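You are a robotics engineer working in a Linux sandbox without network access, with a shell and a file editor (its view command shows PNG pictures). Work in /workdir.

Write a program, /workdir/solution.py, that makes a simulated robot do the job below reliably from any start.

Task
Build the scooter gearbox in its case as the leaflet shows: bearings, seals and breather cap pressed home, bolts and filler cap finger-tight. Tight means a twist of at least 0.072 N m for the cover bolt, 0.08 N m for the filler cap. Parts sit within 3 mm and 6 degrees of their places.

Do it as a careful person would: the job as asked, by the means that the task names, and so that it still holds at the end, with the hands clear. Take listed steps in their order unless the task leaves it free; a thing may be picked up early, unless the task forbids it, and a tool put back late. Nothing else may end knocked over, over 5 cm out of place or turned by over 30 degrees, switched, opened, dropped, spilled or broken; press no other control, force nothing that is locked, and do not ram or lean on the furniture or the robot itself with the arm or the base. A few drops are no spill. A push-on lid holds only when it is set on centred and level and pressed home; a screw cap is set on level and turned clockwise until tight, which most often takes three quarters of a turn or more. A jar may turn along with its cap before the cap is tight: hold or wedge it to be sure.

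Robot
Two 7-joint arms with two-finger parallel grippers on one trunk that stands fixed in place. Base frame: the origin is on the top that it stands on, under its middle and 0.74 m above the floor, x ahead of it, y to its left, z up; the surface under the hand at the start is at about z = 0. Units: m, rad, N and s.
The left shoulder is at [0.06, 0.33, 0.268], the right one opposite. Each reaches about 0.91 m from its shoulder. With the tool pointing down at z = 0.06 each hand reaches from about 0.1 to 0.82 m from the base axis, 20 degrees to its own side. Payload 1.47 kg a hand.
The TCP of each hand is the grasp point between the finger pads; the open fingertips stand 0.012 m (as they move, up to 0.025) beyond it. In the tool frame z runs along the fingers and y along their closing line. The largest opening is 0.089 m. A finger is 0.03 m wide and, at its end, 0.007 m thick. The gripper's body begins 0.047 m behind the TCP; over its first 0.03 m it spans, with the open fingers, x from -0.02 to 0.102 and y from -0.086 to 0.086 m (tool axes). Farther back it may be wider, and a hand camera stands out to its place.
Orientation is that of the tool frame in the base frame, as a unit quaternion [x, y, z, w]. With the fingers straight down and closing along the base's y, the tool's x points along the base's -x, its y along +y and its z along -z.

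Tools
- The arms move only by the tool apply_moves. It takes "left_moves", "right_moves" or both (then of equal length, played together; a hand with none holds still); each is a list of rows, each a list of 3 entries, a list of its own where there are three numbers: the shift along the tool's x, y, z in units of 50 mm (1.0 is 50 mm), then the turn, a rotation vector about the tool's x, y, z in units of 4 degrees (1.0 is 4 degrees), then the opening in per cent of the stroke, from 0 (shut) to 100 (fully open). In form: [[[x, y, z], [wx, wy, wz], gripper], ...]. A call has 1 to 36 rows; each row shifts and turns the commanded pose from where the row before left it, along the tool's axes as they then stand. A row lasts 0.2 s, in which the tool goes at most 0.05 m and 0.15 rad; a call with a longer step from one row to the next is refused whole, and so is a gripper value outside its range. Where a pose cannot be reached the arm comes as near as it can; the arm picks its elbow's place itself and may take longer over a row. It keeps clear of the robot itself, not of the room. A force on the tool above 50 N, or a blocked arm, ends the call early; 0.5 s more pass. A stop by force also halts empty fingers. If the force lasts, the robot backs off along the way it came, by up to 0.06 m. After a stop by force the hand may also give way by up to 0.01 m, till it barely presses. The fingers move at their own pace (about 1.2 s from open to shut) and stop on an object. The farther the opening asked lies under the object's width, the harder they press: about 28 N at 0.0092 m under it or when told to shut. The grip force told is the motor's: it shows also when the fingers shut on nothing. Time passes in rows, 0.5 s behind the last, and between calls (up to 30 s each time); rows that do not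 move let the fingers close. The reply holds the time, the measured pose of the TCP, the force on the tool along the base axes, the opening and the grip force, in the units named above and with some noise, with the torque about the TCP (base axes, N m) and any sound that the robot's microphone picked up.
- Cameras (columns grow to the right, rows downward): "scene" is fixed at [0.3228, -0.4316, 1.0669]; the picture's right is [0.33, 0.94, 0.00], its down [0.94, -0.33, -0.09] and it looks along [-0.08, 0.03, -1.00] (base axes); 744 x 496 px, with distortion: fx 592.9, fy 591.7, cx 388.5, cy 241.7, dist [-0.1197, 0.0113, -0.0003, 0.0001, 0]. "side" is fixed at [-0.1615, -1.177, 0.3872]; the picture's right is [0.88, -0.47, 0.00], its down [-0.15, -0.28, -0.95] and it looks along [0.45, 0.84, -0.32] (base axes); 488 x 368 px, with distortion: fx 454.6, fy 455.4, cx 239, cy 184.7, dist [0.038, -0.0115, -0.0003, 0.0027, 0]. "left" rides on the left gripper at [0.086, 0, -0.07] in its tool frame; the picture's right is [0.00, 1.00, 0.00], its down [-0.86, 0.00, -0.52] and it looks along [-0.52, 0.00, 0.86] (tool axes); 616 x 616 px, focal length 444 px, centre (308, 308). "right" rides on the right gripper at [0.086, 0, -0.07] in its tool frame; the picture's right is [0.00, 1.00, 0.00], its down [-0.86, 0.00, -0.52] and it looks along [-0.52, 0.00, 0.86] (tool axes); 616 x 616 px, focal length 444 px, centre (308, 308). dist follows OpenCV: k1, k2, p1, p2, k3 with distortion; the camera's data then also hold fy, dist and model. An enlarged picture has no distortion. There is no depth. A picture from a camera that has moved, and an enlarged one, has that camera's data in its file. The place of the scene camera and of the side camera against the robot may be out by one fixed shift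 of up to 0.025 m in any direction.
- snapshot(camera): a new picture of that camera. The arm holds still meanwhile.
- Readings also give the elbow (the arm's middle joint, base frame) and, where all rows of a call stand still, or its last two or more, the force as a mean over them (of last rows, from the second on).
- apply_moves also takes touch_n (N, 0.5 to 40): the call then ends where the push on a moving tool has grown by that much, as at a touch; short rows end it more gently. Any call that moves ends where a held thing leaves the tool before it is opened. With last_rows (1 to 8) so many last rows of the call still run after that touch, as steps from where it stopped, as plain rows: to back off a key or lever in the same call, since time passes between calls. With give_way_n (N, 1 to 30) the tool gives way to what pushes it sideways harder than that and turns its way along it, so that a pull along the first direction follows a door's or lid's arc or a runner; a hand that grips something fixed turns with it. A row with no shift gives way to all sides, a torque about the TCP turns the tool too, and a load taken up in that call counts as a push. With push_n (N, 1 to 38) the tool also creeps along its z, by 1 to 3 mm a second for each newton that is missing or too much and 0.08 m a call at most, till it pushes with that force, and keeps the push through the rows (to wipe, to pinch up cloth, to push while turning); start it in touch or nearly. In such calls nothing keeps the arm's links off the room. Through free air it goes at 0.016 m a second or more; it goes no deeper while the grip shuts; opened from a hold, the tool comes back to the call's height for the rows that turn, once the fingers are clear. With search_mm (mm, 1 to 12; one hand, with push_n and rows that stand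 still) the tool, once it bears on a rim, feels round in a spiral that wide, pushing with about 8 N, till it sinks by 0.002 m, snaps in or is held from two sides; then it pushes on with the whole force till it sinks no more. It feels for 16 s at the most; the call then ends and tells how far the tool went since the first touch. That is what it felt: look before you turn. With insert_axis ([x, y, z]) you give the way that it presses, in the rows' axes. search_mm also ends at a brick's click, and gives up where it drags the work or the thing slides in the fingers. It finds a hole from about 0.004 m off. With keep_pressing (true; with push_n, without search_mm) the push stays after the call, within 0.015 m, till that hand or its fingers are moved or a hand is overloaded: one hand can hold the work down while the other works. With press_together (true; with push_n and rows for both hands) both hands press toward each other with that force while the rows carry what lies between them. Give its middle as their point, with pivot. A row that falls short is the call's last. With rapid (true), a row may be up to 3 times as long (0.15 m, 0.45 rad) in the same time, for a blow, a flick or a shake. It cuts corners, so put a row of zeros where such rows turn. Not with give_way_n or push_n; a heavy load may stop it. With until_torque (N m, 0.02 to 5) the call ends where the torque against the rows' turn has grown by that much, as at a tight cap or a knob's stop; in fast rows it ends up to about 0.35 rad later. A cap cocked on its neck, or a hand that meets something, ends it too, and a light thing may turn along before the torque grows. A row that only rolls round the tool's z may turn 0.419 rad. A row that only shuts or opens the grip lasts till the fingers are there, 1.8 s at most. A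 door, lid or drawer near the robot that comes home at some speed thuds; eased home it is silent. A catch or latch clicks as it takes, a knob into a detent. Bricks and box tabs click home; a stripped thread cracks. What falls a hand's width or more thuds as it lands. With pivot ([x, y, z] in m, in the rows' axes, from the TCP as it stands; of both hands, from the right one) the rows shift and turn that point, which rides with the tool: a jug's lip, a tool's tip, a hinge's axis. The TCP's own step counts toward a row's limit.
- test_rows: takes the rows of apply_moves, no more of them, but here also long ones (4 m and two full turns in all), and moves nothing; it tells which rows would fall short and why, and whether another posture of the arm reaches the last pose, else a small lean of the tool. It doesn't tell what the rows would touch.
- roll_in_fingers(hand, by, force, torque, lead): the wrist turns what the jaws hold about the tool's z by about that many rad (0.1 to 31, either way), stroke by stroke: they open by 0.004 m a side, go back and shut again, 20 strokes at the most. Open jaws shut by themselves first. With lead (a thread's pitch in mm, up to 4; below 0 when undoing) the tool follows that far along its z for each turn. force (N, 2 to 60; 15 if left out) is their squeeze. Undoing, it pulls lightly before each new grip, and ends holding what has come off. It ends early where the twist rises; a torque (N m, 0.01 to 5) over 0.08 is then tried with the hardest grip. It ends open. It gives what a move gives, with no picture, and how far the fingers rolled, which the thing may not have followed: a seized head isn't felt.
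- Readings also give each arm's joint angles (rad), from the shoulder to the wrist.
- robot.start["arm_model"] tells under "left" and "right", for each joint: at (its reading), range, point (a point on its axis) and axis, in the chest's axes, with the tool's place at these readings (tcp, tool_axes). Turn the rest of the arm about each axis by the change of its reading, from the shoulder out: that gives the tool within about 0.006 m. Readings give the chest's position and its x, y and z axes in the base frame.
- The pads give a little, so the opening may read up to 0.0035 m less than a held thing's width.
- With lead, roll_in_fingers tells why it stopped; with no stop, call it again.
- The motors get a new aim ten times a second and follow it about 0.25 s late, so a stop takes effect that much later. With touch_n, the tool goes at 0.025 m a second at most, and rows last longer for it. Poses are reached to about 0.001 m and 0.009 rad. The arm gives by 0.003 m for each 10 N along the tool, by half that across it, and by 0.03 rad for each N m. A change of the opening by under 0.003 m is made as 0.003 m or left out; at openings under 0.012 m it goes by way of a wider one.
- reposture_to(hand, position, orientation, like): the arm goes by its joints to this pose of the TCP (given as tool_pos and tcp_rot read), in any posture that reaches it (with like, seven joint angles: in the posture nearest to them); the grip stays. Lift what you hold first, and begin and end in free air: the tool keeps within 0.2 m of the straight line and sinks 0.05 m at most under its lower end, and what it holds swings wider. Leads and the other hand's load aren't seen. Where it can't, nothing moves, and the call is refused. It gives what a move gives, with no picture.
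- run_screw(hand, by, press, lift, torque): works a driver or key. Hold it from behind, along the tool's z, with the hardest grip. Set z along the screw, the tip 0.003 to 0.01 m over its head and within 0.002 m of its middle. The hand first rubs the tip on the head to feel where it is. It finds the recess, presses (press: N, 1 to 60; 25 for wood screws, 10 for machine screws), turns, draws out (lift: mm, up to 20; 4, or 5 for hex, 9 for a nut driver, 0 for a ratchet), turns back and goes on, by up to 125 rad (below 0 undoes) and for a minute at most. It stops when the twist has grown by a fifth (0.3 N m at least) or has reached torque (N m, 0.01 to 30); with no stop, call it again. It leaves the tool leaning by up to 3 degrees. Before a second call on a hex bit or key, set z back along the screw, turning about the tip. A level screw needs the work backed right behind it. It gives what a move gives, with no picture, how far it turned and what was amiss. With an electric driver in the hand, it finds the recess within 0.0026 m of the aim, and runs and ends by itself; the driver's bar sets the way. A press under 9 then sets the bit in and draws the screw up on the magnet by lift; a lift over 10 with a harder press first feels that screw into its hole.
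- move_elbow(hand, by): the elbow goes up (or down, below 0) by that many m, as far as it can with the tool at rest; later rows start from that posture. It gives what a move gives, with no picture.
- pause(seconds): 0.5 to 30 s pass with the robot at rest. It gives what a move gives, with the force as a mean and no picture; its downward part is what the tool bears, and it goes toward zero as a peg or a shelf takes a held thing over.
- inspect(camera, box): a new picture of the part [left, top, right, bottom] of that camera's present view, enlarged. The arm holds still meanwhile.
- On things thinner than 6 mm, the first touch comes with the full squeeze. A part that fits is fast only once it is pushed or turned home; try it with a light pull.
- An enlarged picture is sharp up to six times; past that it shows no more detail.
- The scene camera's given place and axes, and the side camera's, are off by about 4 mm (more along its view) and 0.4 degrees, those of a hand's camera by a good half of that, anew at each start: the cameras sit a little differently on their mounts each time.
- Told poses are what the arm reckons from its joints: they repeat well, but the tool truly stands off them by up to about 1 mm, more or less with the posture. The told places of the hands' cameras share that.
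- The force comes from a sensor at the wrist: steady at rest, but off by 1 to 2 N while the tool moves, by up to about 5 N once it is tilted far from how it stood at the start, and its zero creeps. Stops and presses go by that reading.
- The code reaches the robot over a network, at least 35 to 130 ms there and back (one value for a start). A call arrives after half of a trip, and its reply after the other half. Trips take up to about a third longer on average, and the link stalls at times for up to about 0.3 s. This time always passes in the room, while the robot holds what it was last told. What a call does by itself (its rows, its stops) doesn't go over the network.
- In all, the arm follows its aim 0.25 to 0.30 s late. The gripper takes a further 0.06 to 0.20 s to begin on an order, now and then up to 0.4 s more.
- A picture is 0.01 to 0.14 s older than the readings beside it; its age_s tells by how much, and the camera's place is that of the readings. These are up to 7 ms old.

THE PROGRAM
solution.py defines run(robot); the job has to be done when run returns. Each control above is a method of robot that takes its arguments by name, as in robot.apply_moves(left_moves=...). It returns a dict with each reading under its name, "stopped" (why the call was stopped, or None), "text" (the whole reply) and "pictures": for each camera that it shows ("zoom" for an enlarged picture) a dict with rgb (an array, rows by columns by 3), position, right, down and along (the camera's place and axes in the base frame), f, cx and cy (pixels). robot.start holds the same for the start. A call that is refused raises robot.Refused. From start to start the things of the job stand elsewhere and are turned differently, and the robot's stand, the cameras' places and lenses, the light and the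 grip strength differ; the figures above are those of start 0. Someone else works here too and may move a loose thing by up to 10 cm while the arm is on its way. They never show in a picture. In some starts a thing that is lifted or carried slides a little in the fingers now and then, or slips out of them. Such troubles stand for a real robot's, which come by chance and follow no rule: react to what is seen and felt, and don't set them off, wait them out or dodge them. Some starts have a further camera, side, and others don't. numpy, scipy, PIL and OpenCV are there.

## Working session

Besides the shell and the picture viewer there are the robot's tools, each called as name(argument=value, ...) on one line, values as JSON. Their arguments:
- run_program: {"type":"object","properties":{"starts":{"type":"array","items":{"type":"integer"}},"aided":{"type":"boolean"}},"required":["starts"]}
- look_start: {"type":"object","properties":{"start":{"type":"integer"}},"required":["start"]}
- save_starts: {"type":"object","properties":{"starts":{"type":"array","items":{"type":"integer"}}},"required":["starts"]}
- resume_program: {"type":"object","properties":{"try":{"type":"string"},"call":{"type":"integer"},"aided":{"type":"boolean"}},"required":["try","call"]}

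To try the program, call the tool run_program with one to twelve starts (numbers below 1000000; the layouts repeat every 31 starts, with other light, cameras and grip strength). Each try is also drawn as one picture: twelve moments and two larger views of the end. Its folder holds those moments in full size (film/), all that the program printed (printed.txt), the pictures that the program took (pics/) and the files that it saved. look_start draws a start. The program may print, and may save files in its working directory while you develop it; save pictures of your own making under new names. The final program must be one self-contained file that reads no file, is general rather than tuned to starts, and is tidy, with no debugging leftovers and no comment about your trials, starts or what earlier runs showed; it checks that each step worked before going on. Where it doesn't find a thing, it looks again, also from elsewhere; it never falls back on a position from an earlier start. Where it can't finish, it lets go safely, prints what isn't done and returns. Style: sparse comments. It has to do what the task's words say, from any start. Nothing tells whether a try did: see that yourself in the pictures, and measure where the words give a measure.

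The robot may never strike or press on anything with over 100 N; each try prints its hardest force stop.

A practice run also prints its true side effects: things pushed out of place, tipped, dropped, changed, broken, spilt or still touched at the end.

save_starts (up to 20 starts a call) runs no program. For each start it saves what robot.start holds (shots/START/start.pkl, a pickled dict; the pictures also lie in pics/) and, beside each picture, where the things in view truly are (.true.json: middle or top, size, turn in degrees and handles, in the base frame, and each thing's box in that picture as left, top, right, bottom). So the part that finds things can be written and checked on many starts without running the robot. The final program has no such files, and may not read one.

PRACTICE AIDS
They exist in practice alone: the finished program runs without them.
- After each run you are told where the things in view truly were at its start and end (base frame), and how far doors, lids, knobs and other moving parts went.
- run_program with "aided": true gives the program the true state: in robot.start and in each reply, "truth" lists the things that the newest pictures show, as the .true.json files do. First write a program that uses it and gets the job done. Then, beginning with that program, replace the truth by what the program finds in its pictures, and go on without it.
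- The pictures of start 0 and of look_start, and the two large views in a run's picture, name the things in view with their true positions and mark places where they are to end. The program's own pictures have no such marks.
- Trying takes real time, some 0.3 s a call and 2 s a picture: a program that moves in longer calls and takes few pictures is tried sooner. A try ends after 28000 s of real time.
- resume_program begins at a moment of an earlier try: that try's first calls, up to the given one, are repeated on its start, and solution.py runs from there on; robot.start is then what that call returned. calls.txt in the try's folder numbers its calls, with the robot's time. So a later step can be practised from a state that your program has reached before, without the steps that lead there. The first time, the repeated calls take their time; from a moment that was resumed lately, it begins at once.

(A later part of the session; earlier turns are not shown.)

View /tmp/m826a.png

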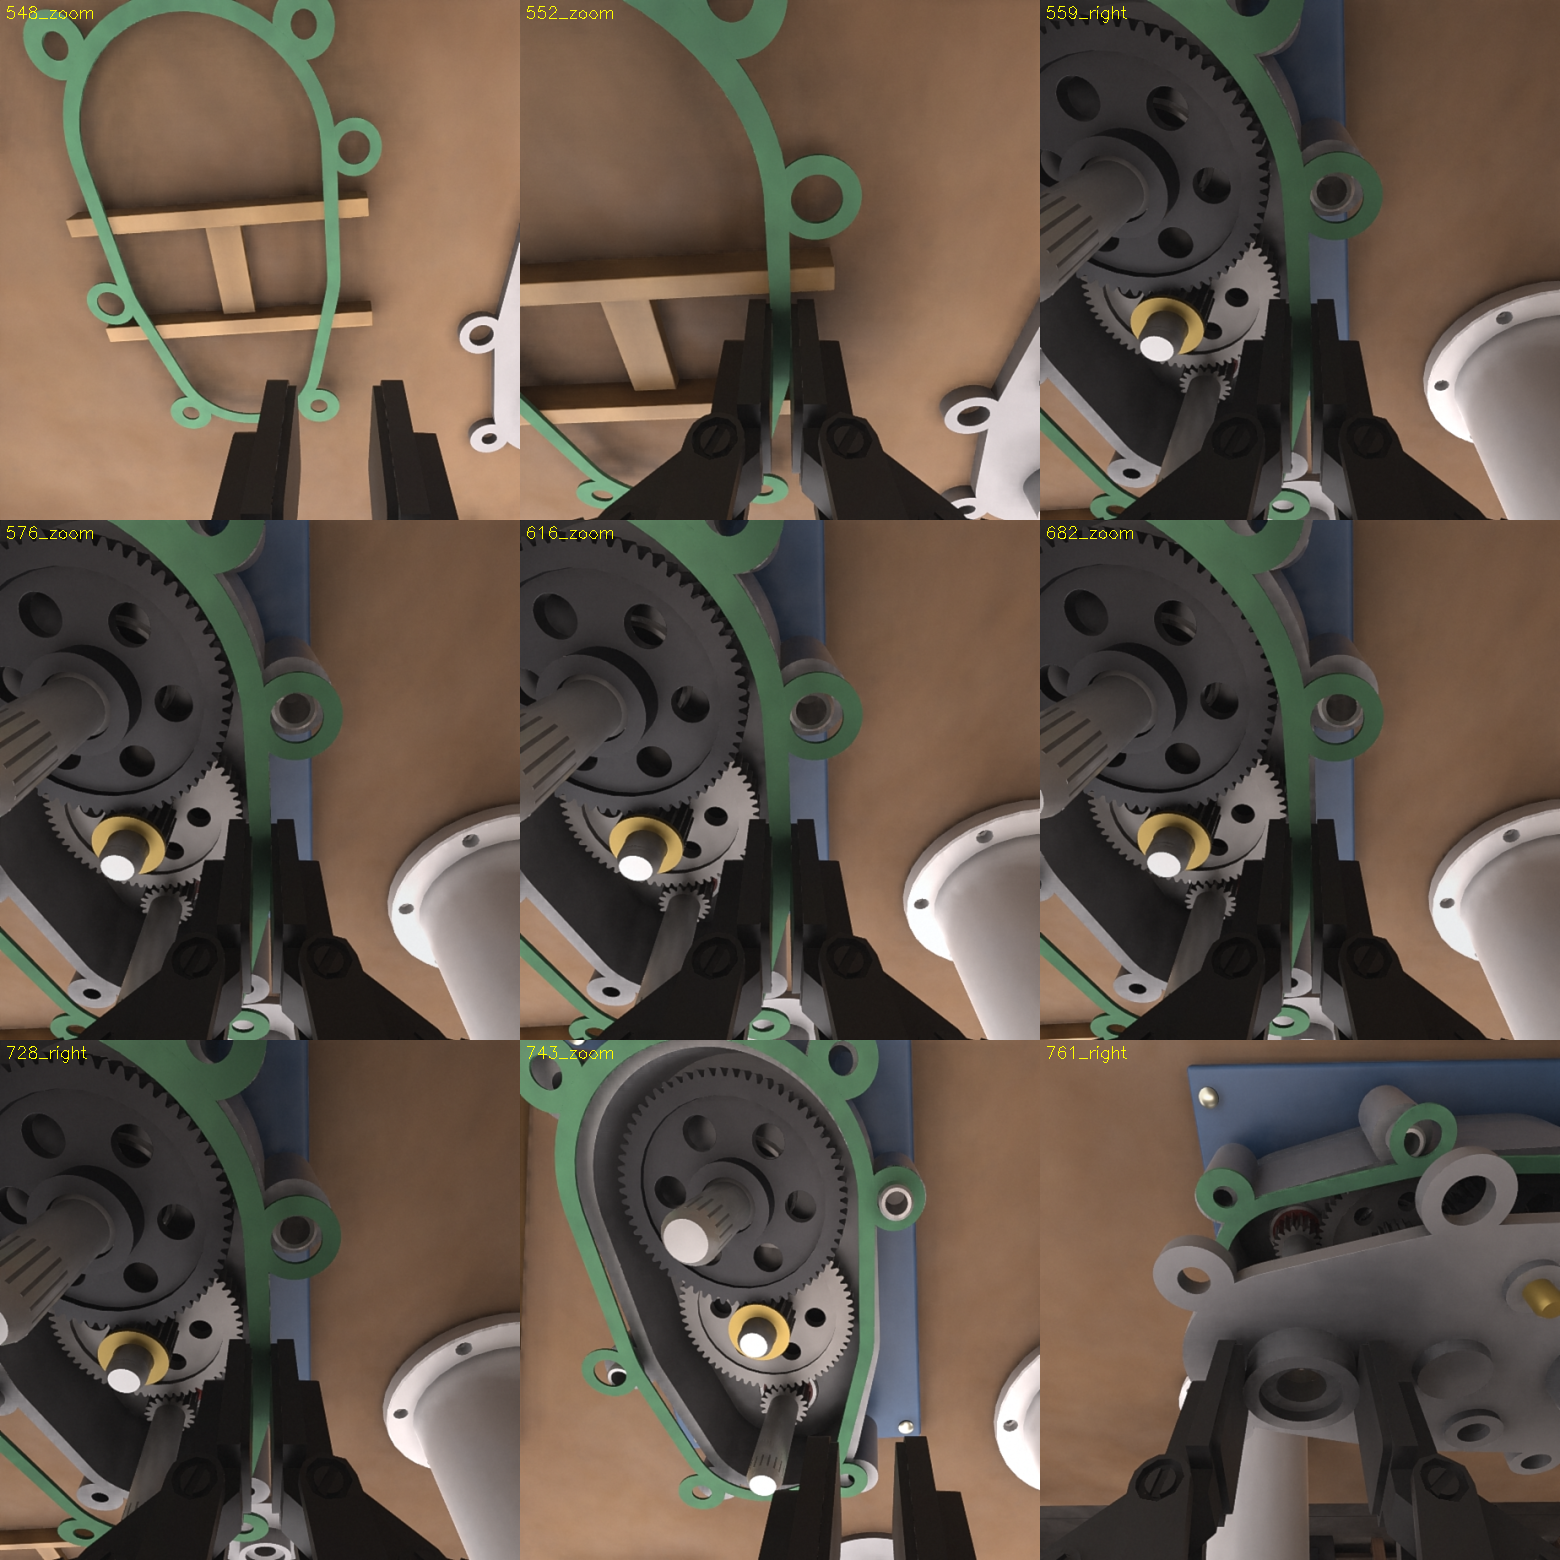

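```bash
cd /workdir && cat src/c_vision.py
```

```text
# Vision

LENS = np.array([86.0, 0.0, -70.0])
LENS_AXES = np.array([[0, -0.8546, -0.5193], [1, 0, 0], [0, -0.5193, 0.8546]])
FOCAL, PIXELS = 444.0, 616
TABLE_COLOUR = np.array([1.27, 1.0, 0.805])


def sample(image, uv):
    uv = uv.astype(np.float32)
    return cv2.remap(image, uv[..., 0], uv[..., 1], cv2.INTER_LINEAR, borderMode=cv2.BORDER_REPLICATE)


def gradients(image, blur):
    """Slopes of each colour channel as parts of the local brightness."""
    image = image.astype(np.float32)
    light = 8 * (cv2.GaussianBlur(image.mean(2), (0, 0), 3)[..., None] + 25)
    cv2.GaussianBlur(image, (0, 0), blur, dst=image)
    return cv2.Sobel(image, cv2.CV_32F, 1, 0) / light, cv2.Sobel(image, cv2.CV_32F, 0, 1) / light


def edge_directions(image, blur):
    """The doubled angle of the edge at each pixel, as a vector that is shorter where the edge is faint."""
    gx, gy = gradients(image, blur)
    xx, yy, xy = (np.einsum("ijk,ijk->ij", a, b) for a, b in ((gx, gx), (gy, gy), (gx, gy)))
    return np.dstack([xx - yy, 2 * xy]) / (np.hypot(xx - yy, 2 * xy)[..., None] + (0.0175 / blur) ** 2)


def doubled(normals):
    x, y = normals.T
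    return np.c_[x * x - y * y, 2 * x * y]


def likeness(colours, light, tint):
    """How well each colour suits a tint, from 0 to 1."""
    a, b, spread_a, spread_b, darkest, brightest = TINTS[tint]
    off = (np.log(colours[..., :2] / colours[..., 1:]) - (a, b)) / (spread_a, spread_b)
    lit = colours.mean(-1) / light
    return (lit > darkest) * (lit < brightest) / (1 + (off ** 2).sum(-1) ** 3)


class View:
    """A picture of the hand camera. All views share the mount, which corrects its told place, and its colour gains."""

    def __init__(self, picture, tool, mount, gains):
        self.rgb = np.ascontiguousarray(picture["rgb"])
        axes = np.stack([picture[k] for k in ("right", "down", "along")], 1)
        self.told = pose(1000 * np.asarray(picture["position"]), turn_of(axes))
        self.f = picture["f"]
        self.centre = np.array([picture["cx"], picture["cy"]]) - 0.5
        self.tool, self.mount, self.gains = tool, mount, gains
        self.smooth = cv2.GaussianBlur(self.rgb, (0, 0), 0.7)

    @cached_property
    def slopes(self):
        return gradients(self.rgb, 1.0)

    @property
    def camera(self):
        return self.told @ self.mount

    def project(self, points):
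        local = carry(inverse(self.camera), points)
        return self.centre + self.f * local[..., :2] / np.maximum(local[..., 2:], 1.0)

    def shows(self, uv, margin=3):
        return (uv > margin).all(-1) & (uv < np.array(self.rgb.shape[1::-1]) - 1 - margin).all(-1)

    def grain(self, point):
        """Size of a pixel at a point."""
        return carry(inverse(self.camera), point)[2] / self.f

    def foot(self, height):
        """Where the middle of the picture meets a level plane."""
        camera = self.camera
        ray = camera[:3, :3] @ np.r_[(np.array(self.rgb.shape[1::-1]) / 2 - self.centre) / self.f, 1]
        return camera[:3, 3] + ray * (height - camera[2, 3]) / ray[2]

    def sighted(self, edges, place):
        """The edge points that can show in this picture: places, tangents and pixels."""
        if callable(edges):
            edges = edges(carry(inverse(place), self.camera[:3, 3]))
        points = carry(place, edges[:, :3])
        outward = edges[:, 3:5] @ place[:3, :2].T
        uv = self.project(points)
        sight = self.camera[:3, 3] - points
        facing = (outward * sight).sum(1) / np.linalg.norm(sight, axis=1)
        seen = self.shows(uv) & ((edges[:, 5] == 0) | (facing * edges[:, 5] > 0.08))
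        tangents = np.c_[-edges[:, 4], edges[:, 3], ~edges[:, 3:5].any(1)] @ place[:3, :3].T
        return points[seen], tangents[seen], uv[seen]

    def across(self, points, tangents):
        """The normals of edges in the picture."""
        along = self.project(points + 0.1 * tangents) - self.project(points)
        return along[:, ::-1] * (1, -1) / np.linalg.norm(along, axis=1, keepdims=True)

    def colours(self, probe, place):
        uv = self.sighted(probe, place)[2]
        return self.gains * (sample(self.smooth, uv[None])[0] + 2.0) if len(uv) else np.zeros((0, 3))

    def tinted(self, kind, place):
        """How well the colours at a place suit a kind of part, from 0 to 1."""
        around = self.colours(circle(kind.radius + 5, -kind.height / 2), place)
        light = np.median(around.mean(1)) if len(around) else self.smooth.mean()
        shares = []
        for tint, probe in kind.probes:
            colours = self.colours(probe, place)
            if len(colours) < 4:
                return 0.0
            shares.append(likeness(colours, light, tint).mean())
        return float(np.prod(np.clip(np.array(shares) / 0.7, 0, 1)))

    def match(self, edges, place, reach):
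        """For each edge point in sight: its place, its normal in the picture, how far off the nearest edge is."""
        points, tangents, uv = self.sighted(edges, place)
        if not len(points):
            return points, uv, np.zeros(0), np.zeros(0)
        normal = self.across(points, tangents)
        window = max(1.5, reach / self.grain(points.mean(0)))
        steps = np.arange(-np.ceil(window + 1), np.ceil(window + 1) + 0.1, 0.5)
        probes = uv[:, None] + steps[:, None] * normal[:, None]
        gx, gy = (sample(slope, probes) for slope in self.slopes)
        nx, ny = normal.T[:, :, None, None]
        across = np.linalg.norm(gx * nx + gy * ny, axis=2)
        askew = np.linalg.norm(gy * nx - gx * ny, axis=2)
        before, here, after = across[:, :-2], across[:, 1:-1], across[:, 2:]
        peak = (here > before) & (here >= after) & (here > 0.012) & (here > 2 * askew[:, 1:-1])
        merit = peak * np.sqrt(here) * np.exp(-(steps[1:-1] / window) ** 2)
        pick = np.arange(len(points)), merit.argmax(1)
        a, b, c = before[pick], here[pick], after[pick]
        offset = steps[1:-1][pick[1]] + 0.25 * (a - c) / np.minimum(a - 2 * b + c, -1e-9)
        found = merit[pick] > 0
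        return points, normal, np.where(found, offset, 0), found * b / (b + 0.02)


class Plan:
    """A view redrawn on the xy plane of a frame, with the directions of its edges."""

    def __init__(self, view, frame, half, step):
        self.view, self.frame, self.step = view, frame, step
        self.middle = int(half / step)
        corner = inverse(view.camera) @ self.frame_at((0, 0))
        lens = np.array([(view.f, 0, view.centre[0]), (0, view.f, view.centre[1]), (0, 0, 1)])
        warp = partial(cv2.warpPerspective, M=lens @ corner[:3, (0, 1, 3)] * (step, step, 1),
                       dsize=(2 * self.middle + 1,) * 2, flags=cv2.WARP_INVERSE_MAP | cv2.INTER_LINEAR)
        self.valid = warp(np.pad(np.ones(np.subtract(view.rgb.shape[:2], 8), np.uint8), 4))
        coarse = step / view.grain(frame[:3, 3])
        source = cv2.GaussianBlur(view.rgb, (0, 0), coarse / 2) if coarse > 1.3 else view.rgb
        self.rgb = warp(source, borderMode=cv2.BORDER_REPLICATE)
        self.directions = edge_directions(self.rgb, 0.7) * self.valid[..., None]

    def response(self, edges):
        """How well the edges fit, from 0 to 1, with their origin at each cell."""
        cells = edges[:, :2] / self.step
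        half = int(abs(cells).max()) + 2
        kernel = np.zeros((2 * half + 1, 2 * half + 1, 2), np.float32)
        column, row = (np.round(cells).astype(int) + half).T
        np.add.at(kernel, (row, column), doubled(edges[:, 3:5]) / len(edges))
        return sum(cv2.filter2D(field, -1, weights, borderType=cv2.BORDER_CONSTANT)
                   for field, weights in zip(cv2.split(self.directions), cv2.split(kernel)))

    def agreement(self, edges):
        """How well edges given in the plan's frame fit, from 0 to 1."""
        column, row = np.clip(np.round(edges[:, :2] / self.step).astype(int) + self.middle, 0, 2 * self.middle).T
        fits = self.directions[row, column] * doubled(edges[:, 3:5])
        return float(fits.sum() / max(self.valid[row, column].sum(), 0.6 * len(edges)))

    def peaks(self, score, least, spacing, count):
        tops = (score > least) & (score == cv2.dilate(score, np.ones((2 * int(spacing / self.step) + 1,) * 2)))
        cells = np.argwhere(tops)[np.argsort(-score[tops])[:count]]
        return [(float(score[tuple(cell)]), tuple(cell)) for cell in cells]

    def frame_at(self, cell):
        return self.frame @ level((cell[1] - self.middle) * self.step, (cell[0] - self.middle) * self.step, 0)


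def white_balance(views):
    """Colour gains that give the table, which fills most of the views, its usual tint."""
    colours = np.vstack([view.smooth[::8, ::8].reshape(-1, 3) for view in views]) + 2.0
    return TABLE_COLOUR / np.median(colours / colours[:, 1:2], 0)


def best_turn(view, edges, place, period):
    """Turns a pose about its axis to where the edges fit best; gives how well they do, and the pose."""
    count = int(period * np.linalg.norm(edges[:, :2], axis=1).max()) + 3
    places = [place @ level(0, 0, 0, period * i / count) for i in range(count)]
    return max(((float(np.mean([0, *view.match(edges, turned, 0.7)[3]])), turned) for turned in places),
               key=FIRST)


def search_round(view, kind, centre, half):
    """Likely poses of a round part whose top lies on the xy plane of the frame centre."""
    step = max(0.7 * view.grain(centre[:3, 3]), half / 350, kind.detail)
    heights = np.unique(kind.rims[:, 2])
    plans = [Plan(view, centre @ level(0, 0, z), half + kind.radius, step) for z in heights]
    scores = np.mean([plan.response(kind.rims[kind.rims[:, 2] == z]) for plan, z in zip(plans, heights)], 0)
    return [(score, plans[-1].frame_at(cell)) for score, cell in plans[-1].peaks(scores, 0.3, min(half / 10, 4), 80)]


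def search_flange(view, kind, centre, half):
    """Likely poses of the case, gasket or cover, from pairs of holes."""
    plan = Plan(view, centre, half + kind.radius, 0.7)
    lugs = np.max([plan.response(circle(radius, 0)) for radius in (4.2, 6.1)], 0) + plan.response(circle(LUG, 0))
    found = [complex(column - plan.middle, row - plan.middle) * plan.step
             for _, (row, column) in plan.peaks(lugs, 0.7, 8, 20)]
    holes = [complex(*hole) for hole in BOLT_HOLES + DOWEL_HOLES]
    guesses = []
    for (p, q), (a, b) in product(combinations(found, 2), permutations(holes, 2)):
        if abs(abs(q - p) / abs(b - a) - 1) < 0.04:
            yaw = np.angle((q - p) / (b - a))
            origin = (p + q - (a + b) * np.exp(1j * yaw)) / 2
            guesses.append(centre @ level(origin.real, origin.imag, 0, yaw))
    guesses.sort(key=lambda guess: -plan.agreement(moved(kind.rims, inverse(centre) @ guess)))
    fitted = [fit([view], kind.edges, guess, (3, 3, 4, 0.01, 0.01, 0.03), (3, 1.5)) for guess in guesses[:2]]
    return [(share, place) for place, share in fitted]


def search_level(view, kind, centre, half):
    return (search_flange if kind.flanged else search_round)(view, kind, centre, half)


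def search(view, kind, centre=None, half=190):
    """The poses at which a part shows in a view, by shape and tint, with scores from 0 to 1, the best first."""
    centre = level(*view.foot(kind.top)) if centre is None else centre
    guesses = search_level(view, kind, centre, half)
    if 30 * DEG < kind.period < np.pi:
        guesses = [best_turn(view, kind.edges, place, kind.period) for _, place in guesses
                   if view.tinted(kind, place) > 0.4]
    scored = [(score * view.tinted(kind, place), place) for score, place in guesses]
    return sorted((entry for entry in scored if entry[0] > 0.3), key=FIRST, reverse=True)


class SkinPlan(Plan):
    """A plan that also tells where the tints of a part's skin show."""

    def __init__(self, view, kind, frame, half):
        step = max(min(kind.size / 24, 1.1), 0.8 * view.grain(frame[:3, 3]), half / 70)
        super().__init__(view, frame, half + 1.3 * kind.size, step)
        colours = view.gains * (cv2.GaussianBlur(self.rgb, (0, 0), 0.6) + 2.0)
        light = 1.15 * ndimage.uniform_filter(colours.mean(2), int(3 * kind.size / self.step))
        self.skin = np.max([likeness(colours, light, tint) for tint in kind.skin], 0).astype(np.float32) * self.valid
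        self.kind = kind

    def cast(self, points):
        """Where points show on the plan."""
        eye = carry(inverse(self.frame), self.view.camera[:3, 3])
        rays = carry(inverse(self.frame), points) - eye
        return eye - rays * eye[2] / rays[..., 2:]

    def outline(self, place):
        """The part's edges as they show on the plan, one for each cell."""
        points, tangents, _ = self.view.sighted(self.kind.edges, place)
        here, there = self.cast([points, points + 0.1 * tangents])
        along = (there - here)[:, :2] / np.linalg.norm(there - here, axis=1, keepdims=True)
        once = np.unique(np.round(here[:, :2] / self.step) @ (1, 1j), return_index=True)[1]
        return np.c_[here, along[:, 1], -along[:, 0]][once]

    def standing_out(self, place):
        """For the part at each cell: how fully it would have its tints, and how much more so than its surroundings."""
        loops = [self.cast(carry(place, circle(*corner)[:, :3]))[:, :2] / self.step for corner in self.kind.profile]
        half = int(abs(np.vstack(loops)).max()) + 5
        free = np.ones((2 * half + 1,) * 2, np.uint8)
        for pair in zip(loops, loops[1:]):
            cv2.fillConvexPoly(free, cv2.convexHull(np.round(np.vstack(pair)).astype(np.int32) + half), 0)
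        gap = cv2.distanceTransform(free, cv2.DIST_L2, 3)
        inside, outside = (cv2.filter2D(self.skin, -1, area / area.sum()) for area in (gap == 0, abs(gap - 2.5) < 1.2))
        return np.clip(inside / 0.6, 0, 1), np.clip(inside - outside, 0, 1)

    def faced(self, place):
        """How well the tints of the part's face suit, unless the face is seen edge-on."""
        sight = self.view.camera[:3, 3] - place[:3, 3]
        shows = self.kind.probes and place[:3, 2] @ sight > 0.3 * np.linalg.norm(sight)
        return self.view.tinted(self.kind, place) if shows else 1 - 0.3 * bool(self.kind.probes)


def search_fallen(view, kind, centre, half):
    """Likely poses, with scores, of a part of any attitude whose middle lies about on the xy plane of a frame."""
    if not kind.profile:
        return search_flange(view, kind, centre, half)
    plan, found = SkinPlan(view, kind, centre, half), []
    spins = (0,) if callable(kind.edges) else np.arange(0, kind.period, 7.5 * DEG)
    for tilt in np.arange(0, kind.topple + 1, 15) * DEG:
        count = int(min(48, 4 * kind.height + 8) * np.sin(tilt) / len(spins) ** 0.5) + 1
        for bearing, spin in product(np.linspace(0, 2 * np.pi, count, endpoint=False), spins):
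            attitude = level(0, 0, 0, bearing) @ pose(turn=(0, tilt, 0)) @ level(0, 0, kind.height / 2, spin)
            edges = plan.outline(centre @ attitude)
            if len(edges) > 20:
                filled, contrast = plan.standing_out(centre @ attitude)
                scores = (plan.response(edges) + 0.5 * contrast - 0.25) * filled * len(edges) ** 0.5
                found += [(score, plan.frame_at(cell) @ attitude)
                          for score, cell in plan.peaks(scores, 1, kind.size / 2, 3)]
    return [(score * plan.faced(place), place) for score, place in found]


def leading(scored, count, alike):
    """The best of some scored poses, without those that are like a better one."""
    places = []
    for score, place in sorted(scored, key=FIRST, reverse=True):
        if score > 0 and len(places) < count and not any(alike(place, other) for other in places):
            places.append(place)
    return places


def settle(views, kind, guesses):
    """Fits poses of any attitude to the views; gives them with how well they suit the worst view, the best first."""
    def suits(view, place):
        if len(views) > 1:
            place = fit([view], kind.edges, place, (0.5, 0.5, 0.5, 0.003, 0.003, 0.003), (1, 0.35))[0]
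        share = np.mean([0, *view.match(kind.edges, place, 0.3)[3]])
        if not kind.profile or not share:
            return share * view.tinted(kind, place) ** 0.5
        plan = SkinPlan(view, kind, level(*kind.middle(place)), 0)
        filled, contrast = (values[plan.middle, plan.middle] for values in plan.standing_out(place))
        return (share + 0.3 * contrast) * (filled * plan.faced(place)) ** 0.5

    reaches = np.geomspace(max(2.5, kind.size / 18), 0.7 if len(views) > 1 else 0.35, 4)
    places = [fit(views, kind.edges, guess, (6, 6, 6, 0.15, 0.15, 0.03), reaches)[0] for guess in guesses]
    return sorted(((min(suits(view, place) for view in views), place) for place in places), key=FIRST, reverse=True)


def along_sight(first, second, kind, place):
    """Moves a pose along the first view's line of sight to where it suits the second view best."""
    sight = kind.middle(place) - first.camera[:3, 3]
    return max((pose(sight * share) @ place for share in np.linspace(-0.07, 0.07, 21)),
               key=lambda slid: np.mean([0, *second.match(kind.edges, slid, 0.8)[3]]))


def measure(view, kind, centre, half, spread):
    """The pose of a part that is expected near centre, by shape alone, and the share of its edges that show."""
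    guesses = [place for _, place in search_level(view, kind, centre, half)[:4]]
    if 0 < kind.period < np.pi:
        guesses = [best_turn(view, kind.edges, place, kind.period)[1] for place in guesses]
    return max((fit([view], kind.edges, guess, spread) for guess in guesses + [centre]), key=SECOND)


def search_about(view, kind, place, pivot, spread):
    """Likely poses of a part that has shifted along and turned about the axes of a pivot by up to about spread."""
    points, tangents, _ = view.sighted(kind.edges, place)
    few = slice(None, None, len(points) // 250 + 1)
    expected = doubled(view.across(points[few], tangents[few]))
    arms = carry(inverse(pivot), points[few])
    random = np.random.default_rng(0)
    best = np.zeros((12, 6))
    for scale, blur in ((1, 1), (0.4, 0.8), (0.2, 0.55), (0.08, 0.35)):
        field = edge_directions(view.rgb, max(0.8, blur * max(0.35, kind.radius / 70) / view.grain(place[:3, 3])))
        changes = best[:, None] + scale * np.asarray(spread) * random.normal(size=(len(best), 400, 6))
        changes[:, 0] = best
        scores = []
        for family in changes:
            shifted = arms @ Rotation.from_rotvec(family[:, 3:]).as_matrix().mT + family[:, None, :3]
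            uv = view.project(carry(pivot, shifted))
            fits = (sample(field, uv) * expected).sum(2) * view.shows(uv)
            scores.append(fits.mean(1) - 0.003 * ((family / spread) ** 2).sum(1))
        best = changes[np.arange(len(best)), np.argmax(scores, 1)]
    order = np.argsort(-np.max(scores, 1))
    return [pivot @ pose(change[:3], change[3:]) @ inverse(pivot) @ place for change in best[order[:5]]]


def fit(views, edges, start, spread, reaches=(1.0, 0.5, 0.25), mount_spread=None):
    """Moves a thing's edges onto those in the views; gives its pose and the share of edges that were found.

    spread tells how far the pose may be from start: along, then about, the thing's own axes.
    With mount_spread the camera's mount is fitted as well; its turns are about the tool's axes.
    """
    spreads = np.r_[spread, mount_spread if mount_spread is not None else []]
    mount = views[0].mount
    first_mount = mount.copy()
    change = np.zeros(len(spreads))
    place = start
    for reach in np.repeat(reaches, 3):
        rows, targets, hits = [np.diag(1 / spreads)], [-change / spreads], []
        for view in views:
            points, normal, offset, weight = view.match(edges, place, reach)
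            camera = view.camera
            local = carry(inverse(camera), points)
            grain = local[:, 2] / view.f
            pull = np.c_[normal, -(normal * local[:, :2]).sum(1) / local[:, 2]]
            world = pull @ camera[:3, :3].T
            slope = np.c_[world @ start[:3, :3], np.cross(points - place[:3, 3], world) @ start[:3, :3]]
            if mount_spread is not None:
                slope = np.c_[slope, -pull, -np.cross(local, pull) @ LENS_AXES.T]
            miss = offset * grain
            noise = np.maximum(0.06, 0.5 * grain)
            trust = np.sqrt(weight / (1 + (miss / np.maximum(0.5 * reach, 0.6 * grain)) ** 2) ** 2) / noise
            rows.append(slope * trust[:, None])
            targets.append(miss * trust)
            hits.append((weight > 0) & (abs(miss) < np.maximum(0.15, 0.9 * grain)))
        change += np.linalg.lstsq(np.vstack(rows), np.concatenate(targets), rcond=None)[0]
        place = start @ pose(change[:3], change[3:6])
        if mount_spread is not None:
            mount[:] = first_mount @ pose(change[6:9], change[9:] @ LENS_AXES)
    hits = np.concatenate(hits)
    return place, float(hits.sum() / max(len(hits), 20))
```

```bash
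cd /workdir && cat dev/off.py; cat src/z_dev.py; cat dev/full.py dev/build.py; nproc
```

```text
import json,glob,os,sys
SRC=['a_head','b_parts','c_vision','d_hand']
for n in SRC: exec(compile(open(f'/workdir/src/{n}.py').read(),n,'exec'))
GAINS=np.ones(3)
def load(png,mount=None):
    d=json.load(open(png[:-4]+'.json')); d['rgb']=cv2.imread(png)[...,::-1]
    d.setdefault('cx',308); d.setdefault('cy',308); d.setdefault('f',444)
    v=View(d,None,np.eye(4) if mount is None else mount,GAINS); v.name=png
    L=np.eye(4); L[:3,:3]=LENS_AXES; L[:3,3]=(85.3,-.39,-69.7)
    L[:3,:3]=Rotation.from_matrix(LENS_AXES).as_matrix()
    v.tool=v.told@inverse(L)
    return v
def truth(s):
    out=[]
    for f in glob.glob(f'/workdir/shots/{s%31}/pics/*.true.json'):
        for t in json.load(open(f))['things']:
            if not any(o['name']==t['name'] and np.allclose(o['centre'],t['centre'],atol=.002) for o in out): out.append(t)
    return out
def draw(v,items,out=None,scale=1):
    im=np.ascontiguousarray(np.clip(v.rgb[...,::-1],0,255).astype(np.uint8))
    im=cv2.resize(im,None,fx=scale,fy=scale,interpolation=cv2.INTER_CUBIC)
    for edges,place,col in items:
        for u in v.project(carry(place,edges[:,:3])):
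            if abs(u).max()<5000: cv2.circle(im,tuple(np.round(((u+.5)*scale-.5)*16).astype(int)),12,col,-1,cv2.LINE_AA,4)
    if out: cv2.imwrite(out,im)
    return im
import pickle,base64,zlib
def state(run,name=None):
    d=glob.glob(f'/workdir/runs/{run}*')[0]
    r=[r for r in map(json.loads,open(d+'/state.jsonl')) if name in (None,r['name'])][-1]
    return pickle.loads(zlib.decompress(base64.b64decode(r['state'])))
def pics(run,kind='zoom'): return sorted(glob.glob(glob.glob(f'/workdir/runs/{run}*')[0]+f'/pics/*{kind}.png'))
def plan_img(v,frame,half,step,rs=()):
    p=Plan(v,frame,half,step); a=np.arange(-p.middle,p.middle+1)*step; x,y=np.meshgrid(a,a)
    im=np.ascontiguousarray(sample(v.rgb,v.project(carry(frame,np.stack([x,y,0*x],-1))))[...,::-1]*p.valid[...,None])
    for r in rs: cv2.circle(im,(p.middle*16,p.middle*16),int(r/step*16),(0,255,0),1,cv2.LINE_AA,4)
    return im
def refine(obs,make,p0,steps,reach=(1.0,.5,.3)):
    """obs: [(view, pose, spread)], make(params)->edges; alternate pose fits and a joint solve."""
    from scipy.optimize import least_squares
    p=np.array(p0,float); poses=[o[1] for o in obs]
    for rc in np.repeat(reach,2):
        data=[]
        E=make(p)
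        for (v,_,sp),pl in zip(obs,poses):
            idx=np.array([len(v.sighted(E[i:i+1],pl)[0])>0 for i in range(len(E))])
            pts,n,off,w=v.match(E,pl,rc); tgt=(v.project(pts)*n).sum(1)+off
            data.append((idx,n,tgt,w,v.grain(pl[:3,3])))
        def res(x):
            E=make(x[:len(p)]); out=[(x[:len(p)]-p0)/steps*0.3]
            for k,((v,st,sp),pl,(idx,n,tgt,w,g)) in enumerate(zip(obs,poses,data)):
                d=x[len(p)+6*k:len(p)+6*k+6]; P=pl@pose(d[:3],d[3:])
                r=((v.project(carry(P,E[idx,:3]))*n).sum(1)-tgt)*g/0.05*np.sqrt(w); r=r/np.sqrt(np.sqrt(1+(r/2)**2))
                c=inverse(st)@P; out+= [r,np.r_[c[:3,3],turn_of(c)]/sp]
            return np.concatenate(out)
        s=least_squares(res,np.r_[p,np.zeros(6*len(obs))],x_scale=np.r_[steps,np.tile([.1,.1,.1,.002,.002,.002],len(obs))],max_nfev=15)
        p=s.x[:len(p)]; poses=[pl@pose(s.x[len(p)+6*k:][:3],s.x[len(p)+6*k:][3:6]) for k,pl in enumerate(poses)]
    return p,poses
np.set_printoptions(precision=2,suppress=True,linewidth=200)

def circ(radius, z, x=0.0, y=0.0, side=0, n=48):
    a = np.linspace(0, 2 * np.pi, n, endpoint=False); c, s = np.cos(a), np.sin(a)
    return np.c_[x + radius * c, y + radius * s, z + 0 * c, c, s, side + 0 * c]
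class Run:
    def __init__(self, name):
        self.dir = R = glob.glob(f'/workdir/runs/{name}*')[0]
        self.fits = {f['n']: f for f in map(json.loads, open(R + '/fits.jsonl'))} if os.path.exists(R + '/fits.jsonl') else {}
        allp = [p for p in sorted(glob.glob(R + '/pics/*.png'), key=lambda p: int(os.path.basename(p).split('_')[0])) if not os.path.basename(p).startswith('000_')]
        calls = [int(l.split()[0]) for l in open(R + '/log.txt') if l.split()[1:2] in (['inspec'], ['snapsh'])]
        if len(allp) != len(calls): print('pics', len(allp), 'calls', len(calls))
        self.pic = dict(zip(calls, allp))
        try: st = state(name); self.mount, self.lens = st['mount'], st['lens']; GAINS[:] = st.get('gains', 1)
        except Exception: self.mount, self.lens = np.eye(4), None
    def view(self, n):
        v = load(self.pic[n], self.mount)
        if n in self.fits: v.told = np.array(self.fits[n]['told']); v.tool = np.array(self.fits[n]['tool'])
        return v
def overlay(v, edges, place):
    return draw(v, [(v.sighted(edges, place)[0], np.eye(4), (0, 255, 0))])
def sheet(ims, out='/tmp/b.jpg', cols=4, size=380):
    ims = [cv2.resize(i, (size, size), interpolation=cv2.INTER_AREA) for i in ims]
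    while len(ims) % cols: ims.append(ims[0] * 0)
    cv2.imwrite(out, np.vstack([np.hstack(ims[i:i + cols]) for i in range(0, len(ims), cols)]))
import sys, time, json, pickle, base64, zlib
np.set_printoptions(precision=2, suppress=True, linewidth=200)
LOG = open('log.txt', 'w')
def fmt(a):
    if isinstance(a, (float, np.floating)): return f'{a:.2f}'
    return str(a)
ERR = open('err.txt', 'w')
def dbg(*a):
    if a and isinstance(a[0], str) and a[0] == 'err': ERR.write(f'{SPY[0].n} ' + ' '.join(f'{x:.2f}' for x in np.r_[a[1], a[2]]) + '\n'); ERR.flush(); return
    LOG.write('   ' + ' '.join(fmt(x) for x in a) + '\n'); LOG.flush()
JOINTS = []
TRUTH = open('truth.jsonl', 'w')
class Spy:
    def __init__(self, robot, n):
        self._r, self.n = robot, n
        self.start, self.Refused = robot.start, robot.Refused
    def __getattr__(self, name):
        def call(**k):
            try: r = getattr(self._r, name)(**k)
            except self.Refused as e:
                LOG.write(f'{self.n} {name} REFUSED {e}\n'); raise
            self.n += 1
            if name in ('inspect', 'snapshot') and r.get('truth'):
                TRUTH.write(json.dumps(dict(n=self.n, t=[(t['name'], t['centre'], t['yaw'], t['tilt'], t['foot_top_z']) for t in r['truth']])) + '\n'); TRUTH.flush()
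            s = f'{self.n} {name[:6]}'
            for key, v in k.items():
                if key.endswith('_moves'):
                    s += f' {key[0]}{len(v)} d={np.round(50*np.sum([x[0] for x in v],0),1)} w={np.round(4*np.sum([x[1] for x in v],0),1)} g={v[-1][2]*.888:.1f}'
                elif key not in ('position', 'orientation', 'like', 'hand', 'camera'): s += f' {key}={v}'
            if 'right_tool_pos' in r and name not in ('inspect', 'snapshot'):
                R = Rotation.from_quat(r['right_tcp_rot']).as_matrix()
                s += f" -> t={r['t']:.0f} p={np.round(1000*np.array(r['right_tool_pos']),1)} yaw={yaw_of(R)/DEG:.1f} tilt={np.round(R[:2,2]/DEG,1)} F={np.round(r['right_force'],1)} T={np.round(r['right_torque'],2)} o={1000*r['right_opening']:.1f}/{r['right_grip_force']:.0f}"
                if JOINTS: s += f" q={np.round(r['right_joint angles'],2)}"
            if r.get('stopped'): s += " STOP " + r['stopped'].replace('the force on the tool changed by as much as was asked', 'touch').split('; the commanded pose now')[0]
            extra = [l for l in r['text'].split('\n') if l.strip() and not l.startswith(('t:', 'left_', 'right_', 'chest', 'truth', 'stopped')) and 'joints allow' not in l]
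            if name not in ('inspect', 'snapshot') and extra: s += ' || ' + ' '.join(extra)[:400]
            LOG.write(s + '\n'); LOG.flush()
            return r
        return call
KINDS = {k.name: k for k in KIT}
def freeze(f):
    b = f.bench
    d = dict(gains=f.hand.gains, holds=f.hand.holds, lens=f.hand.lens, aim=f.hand.aim, mount=f.hand.mount, asked=f.hand.asked, held=f.held, kind=f.kind and f.kind.name,
             loose=[(k.name, p) for k, p in b.loose], wanted={k.name: n for k, n in b.wanted.items()},
             bench={k: v for k, v in vars(b).items() if k not in ('hand', 'loose', 'wanted', 'tried')},
             own={k: v for k, v in vars(f).items() if k not in ('hand', 'bench', 'kind', 'held', 'other', 'grasp')})
    d['bench']['layer'] = (b.layer[0].name, b.layer[1]); d['left_at'] = f.hand.left_at
    d['bench']['fitted'] = [(k.name, p) for k, p in b.fitted]; d['bench']['last_seen'] = {k.name: p for k, p in b.last_seen.items()}
    return base64.b64encode(zlib.compress(pickle.dumps(d, 2))).decode()
def thaw(f, text):
    d = pickle.loads(zlib.decompress(base64.b64decode(text))); b = f.bench
    f.hand.lens = d.get('lens', pose((85.3, -0.39, -69.68), np.array([.05, .145, .087]) * DEG) @ pose(turn=Rotation.from_matrix(LENS_AXES).as_rotvec()))
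    f.hand.gains[:] = d.get('gains', 1); f.hand.holds = d.get('holds', 0.0); f.hand.aim = d['aim']; f.hand.mount[:] = d['mount']; f.hand.asked = d['asked']; f.held = d['held']; f.kind = KINDS.get(d['kind'])
    b.loose = [(KINDS[k], p) for k, p in d['loose']]; b.wanted = {KINDS[k]: n for k, n in d['wanted'].items()}
    vars(b).update(d['bench']); vars(f).update(d['own'])
    b.layer = (KINDS.get(b.layer[0], b.layer[0]), b.layer[1]); f.hand.left_at = d.get('left_at')
    b.fitted = [(KINDS[k], p) for k, p in b.fitted]; b.last_seen = {KINDS[k]: p for k, p in b.last_seen.items()}
    if not b.fitted:
        b.forget(b.places(CASE)[0]); b.wanted[CASE] = 0; b.fitted = [(CASE, b.case)]
        left = dict(b.wanted)
        for seat in SEATS:
            if left[seat.kind] < KIT[seat.kind]: left[seat.kind] += 1; b.fitted.append((seat.kind, b.case @ level(*seat.spot, seat.height - CASE.top)))
        if b.places(INPUT_SHAFT) and b.places(OUTPUT_SHAFT): b.note_stands()
def mark(f, name):
    f.hand.stay(1)
    with open('state.jsonl', 'a') as o: o.write(json.dumps(dict(name=name, call=f.hand.robot.n, state=freeze(f))) + '\n')
    LOG.write(f'===== {name} at call {f.hand.robot.n}\n'); LOG.flush()
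def begin(robot):
    f = Fitter(Spy(robot, RESUME['call'] if RESUME else 0))
    if RESUME: thaw(f, RESUME['state'])
    SPY.append(f.hand.robot)
    return f
def save(view, name, items=(), scale=1):
    im = np.ascontiguousarray(view.rgb[..., ::-1])
    im = cv2.resize(im, None, fx=scale, fy=scale, interpolation=cv2.INTER_CUBIC)
    for edges, place in items:
        for u in view.sighted(edges, place)[2]:
            cv2.circle(im, tuple(np.round(((u + .5) * scale - .5) * 16).astype(int)), 12, (0, 255, 0), -1, cv2.LINE_AA, 4)
    cv2.imwrite(name + '.jpg', im)
_fit = fit
SPY = []
BEST = {}
def fit(views, edges, start, *a, **k):
    r = _fit(views, edges, start, *a, **k)
    if len(views) <= 2 and not (len(a) > 1 and tuple(a[1]) == (3, 1.5)) and SPY and r[1] > BEST.get(SPY[0].n, -1):
        BEST[SPY[0].n] = r[1]
        save(views[0], f'fit_{SPY[0].n:04d}', [(edges, r[0])])
        with open('fits.jsonl', 'a') as o: o.write(json.dumps(dict(n=SPY[0].n, kind=[k.name for k in KIT if k.edges is edges], by=sys._getframe(1).f_code.co_name, start=start.tolist(), found=r[0].tolist(), share=r[1], told=views[0].told.tolist(), tool=views[0].tool.tolist(), mount=views[0].mount.tolist(), others=[v.told.tolist() for v in views[1:]])) + '\n')
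    return r

def tr(f, *names):
    for t in f.hand.robot.snapshot(camera='right').get('truth', []):
        if any(n in t['name'] for n in names): dbg('T', t['name'], t['centre'], t['yaw'], t['tilt'], t['foot_top_z'])

START0 = {'arm_model': {'left': {'at': [0.71681, -0.08762, 0.23143, 1.73817, 0.02007, 1.48842, -2.19545], 'range': [[-3.05433, 3.05433], [-2.02458, 2.05949], [-3.05433, 3.05433], [-0.05236, 3.15905], [-3.05433, 3.05433], [-1.65806, 3.10669], [-3.05433, 3.05433]], 'point': [[0.06, 0.33, 0.0], [0.06, 0.33, 0.0], [0.0407, 0.3468, 0.2919], [0.0711, 0.3043, 0.2964], [0.2733, 0.0214, 0.3455], [0.2733, 0.0214, 0.3455], [0.3178, -0.0402, 0.2486]], 'axis': [[0.0, 0.0, -1.0], [0.657, 0.7539, 0.0], [0.066, -0.0575, -0.9962], [0.8118, 0.5836, 0.0201], [-0.5831, 0.8083, 0.0819], [0.811, 0.5851, 0.0], [-0.0003, 0.0003, 1.0]], 'slides': [False, False, False, False, False, False, False], 'tcp': [0.3178, -0.0403, 0.0988], 'tool_axes': [[-1.0, -0.0003, -0.0003], [-0.0003, 1.0, -0.0003], [0.0003, -0.0003, -1.0]]}, 'right': {'at': [-1.5139, -0.2618, -0.03246, 1.97885, -0.0082, 1.42593, 1.59994], 'range': [[-3.05433, 3.05433], [-2.02458, 2.05949], [-3.05433, 3.05433], [-0.05236, 3.15905], [-3.05433, 3.05433], [-1.65806, 3.10669], [-3.05433, 3.05433]], 'point': [[0.06, -0.33, 0.0], [0.06, -0.33, 0.0], [0.0557, -0.2543, 0.283], [0.0569, -0.305, 0.2966], [0.0656, -0.655, 0.3234], [0.0656, -0.655, 0.3234], [0.0676, -0.7308, 0.2263]], 'axis': [[0.0, 0.0, 1.0], [0.9984, 0.0569, 0.0], [-0.0147, 0.2584, 0.9659], [0.9996, 0.0256, 0.0084], [0.0265, -0.989, -0.1458], [0.9996, 0.0267, 0.0003], [0.0003, 0.0015, -1.0]], 'slides': [False, False, False, False, False, False, False], 'tcp': [0.0677, -0.7306, 0.0765], 'tool_axes': [[-1.0, 0.0024, -0.0003], [0.0024, 1.0, 0.0015], [0.0003, 0.0015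, -1.0]]}}, 'chest position': [-0.0, -0.0001, 0.2678]}
def dev_arm(side): return Arm(START0, side)

FUSE = [None]
_follow = Hand.follow
def follow(self, path, **options):
    """Forced drops for practice: the fingers open after so many rows of a carry."""
    if FUSE[0] is None or not self.holds: return _follow(self, path, **options)
    if len(path) + 2 < FUSE[0] and sys._getframe(2).f_code.co_name != 'line_up':
        FUSE[0] -= len(path) + 2
        return _follow(self, path, **options)
    cut = int(np.clip(FUSE[0] - 1, 0, len(path) - 1)); FUSE[0] = None
    path = list(path[:cut + 3]) + [path[min(cut + 2, len(path) - 1)]] * 2
    poses = [self.aim] + path
    rows = [[list(np.round(s[:3, 3] / 50, 6)), list(np.round(turn_of(s) / (4 * DEG), 6)), 0.0 if i < cut else min(100.0, (self.holds + 12) / .888)]
            for i, s in enumerate(inverse(a) @ b for a, b in zip(poses, poses[1:]))]
    holds, self.holds = self.holds, 0.0
    self.use('apply_moves', right_moves=rows[:36]); self.aim = self.pose
    self.use('apply_moves', right_moves=[[[0, 0, 0], [0, 0, 0], min(100.0, (holds + 12) / .888)]] * 3)
    self.asked = self.opening
    dbg('DROPPED', poses[min(cut + 2, len(poses) - 1)][:3, 3])
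    self.holds = 999; self.stay(1)
Hand.follow = follow
def dice(robot):
    return np.random.default_rng(zlib.crc32(robot.start['pictures']['scene']['rgb'].tobytes()))
def run(robot):
    f = begin(robot); hand = f.hand
    if not RESUME:
        left = Hand(hand.robot, 'left')
        left.rise_to(390); left.line(upright(320,170,400,-20*DEG))
        f.prepare()
        mark(f, 's0')
    first = BEGIN if 'BEGIN' in globals() else int(RESUME['name'][1:]) if RESUME else 0
    try:
        for n, seat in list(enumerate(SEATS))[first:globals().get('LAST', 99)]:
            dbg('#####', n, seat.kind.name)
            f.install(seat)
            mark(f, f's{n + 1}')
        hand.rise_to(240)
        print('done')
    except (GiveUp, Trouble) as e:
        print('gave up at', n, e); dbg('GAVE UP', e)
    import resource; dbg('RSS', resource.getrusage(resource.RUSAGE_SELF).ru_maxrss // 1024)
"""build.py main.py [try mark]"""
import sys,json,glob
src=''.join(open(f).read() for f in sorted(glob.glob('/workdir/src/[a-y]_*.py')))
res=None
if len(sys.argv)>2:
    d=glob.glob(f'/workdir/runs/{sys.argv[2]}*')[0]
    res=[r for r in map(json.loads,open(d+'/state.jsonl')) if r['name']==sys.argv[3]][-1]
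    print(d.split('/')[-1],'call',res['call'])
open('/workdir/solution.py','w').write(src+f'RESUME = {res!r}\n'+open('/workdir/src/z_dev.py').read()+open(sys.argv[1]).read())
import py_compile; py_compile.compile('/workdir/solution.py',cfile='/tmp/x.pyc',doraise=True)
2
```

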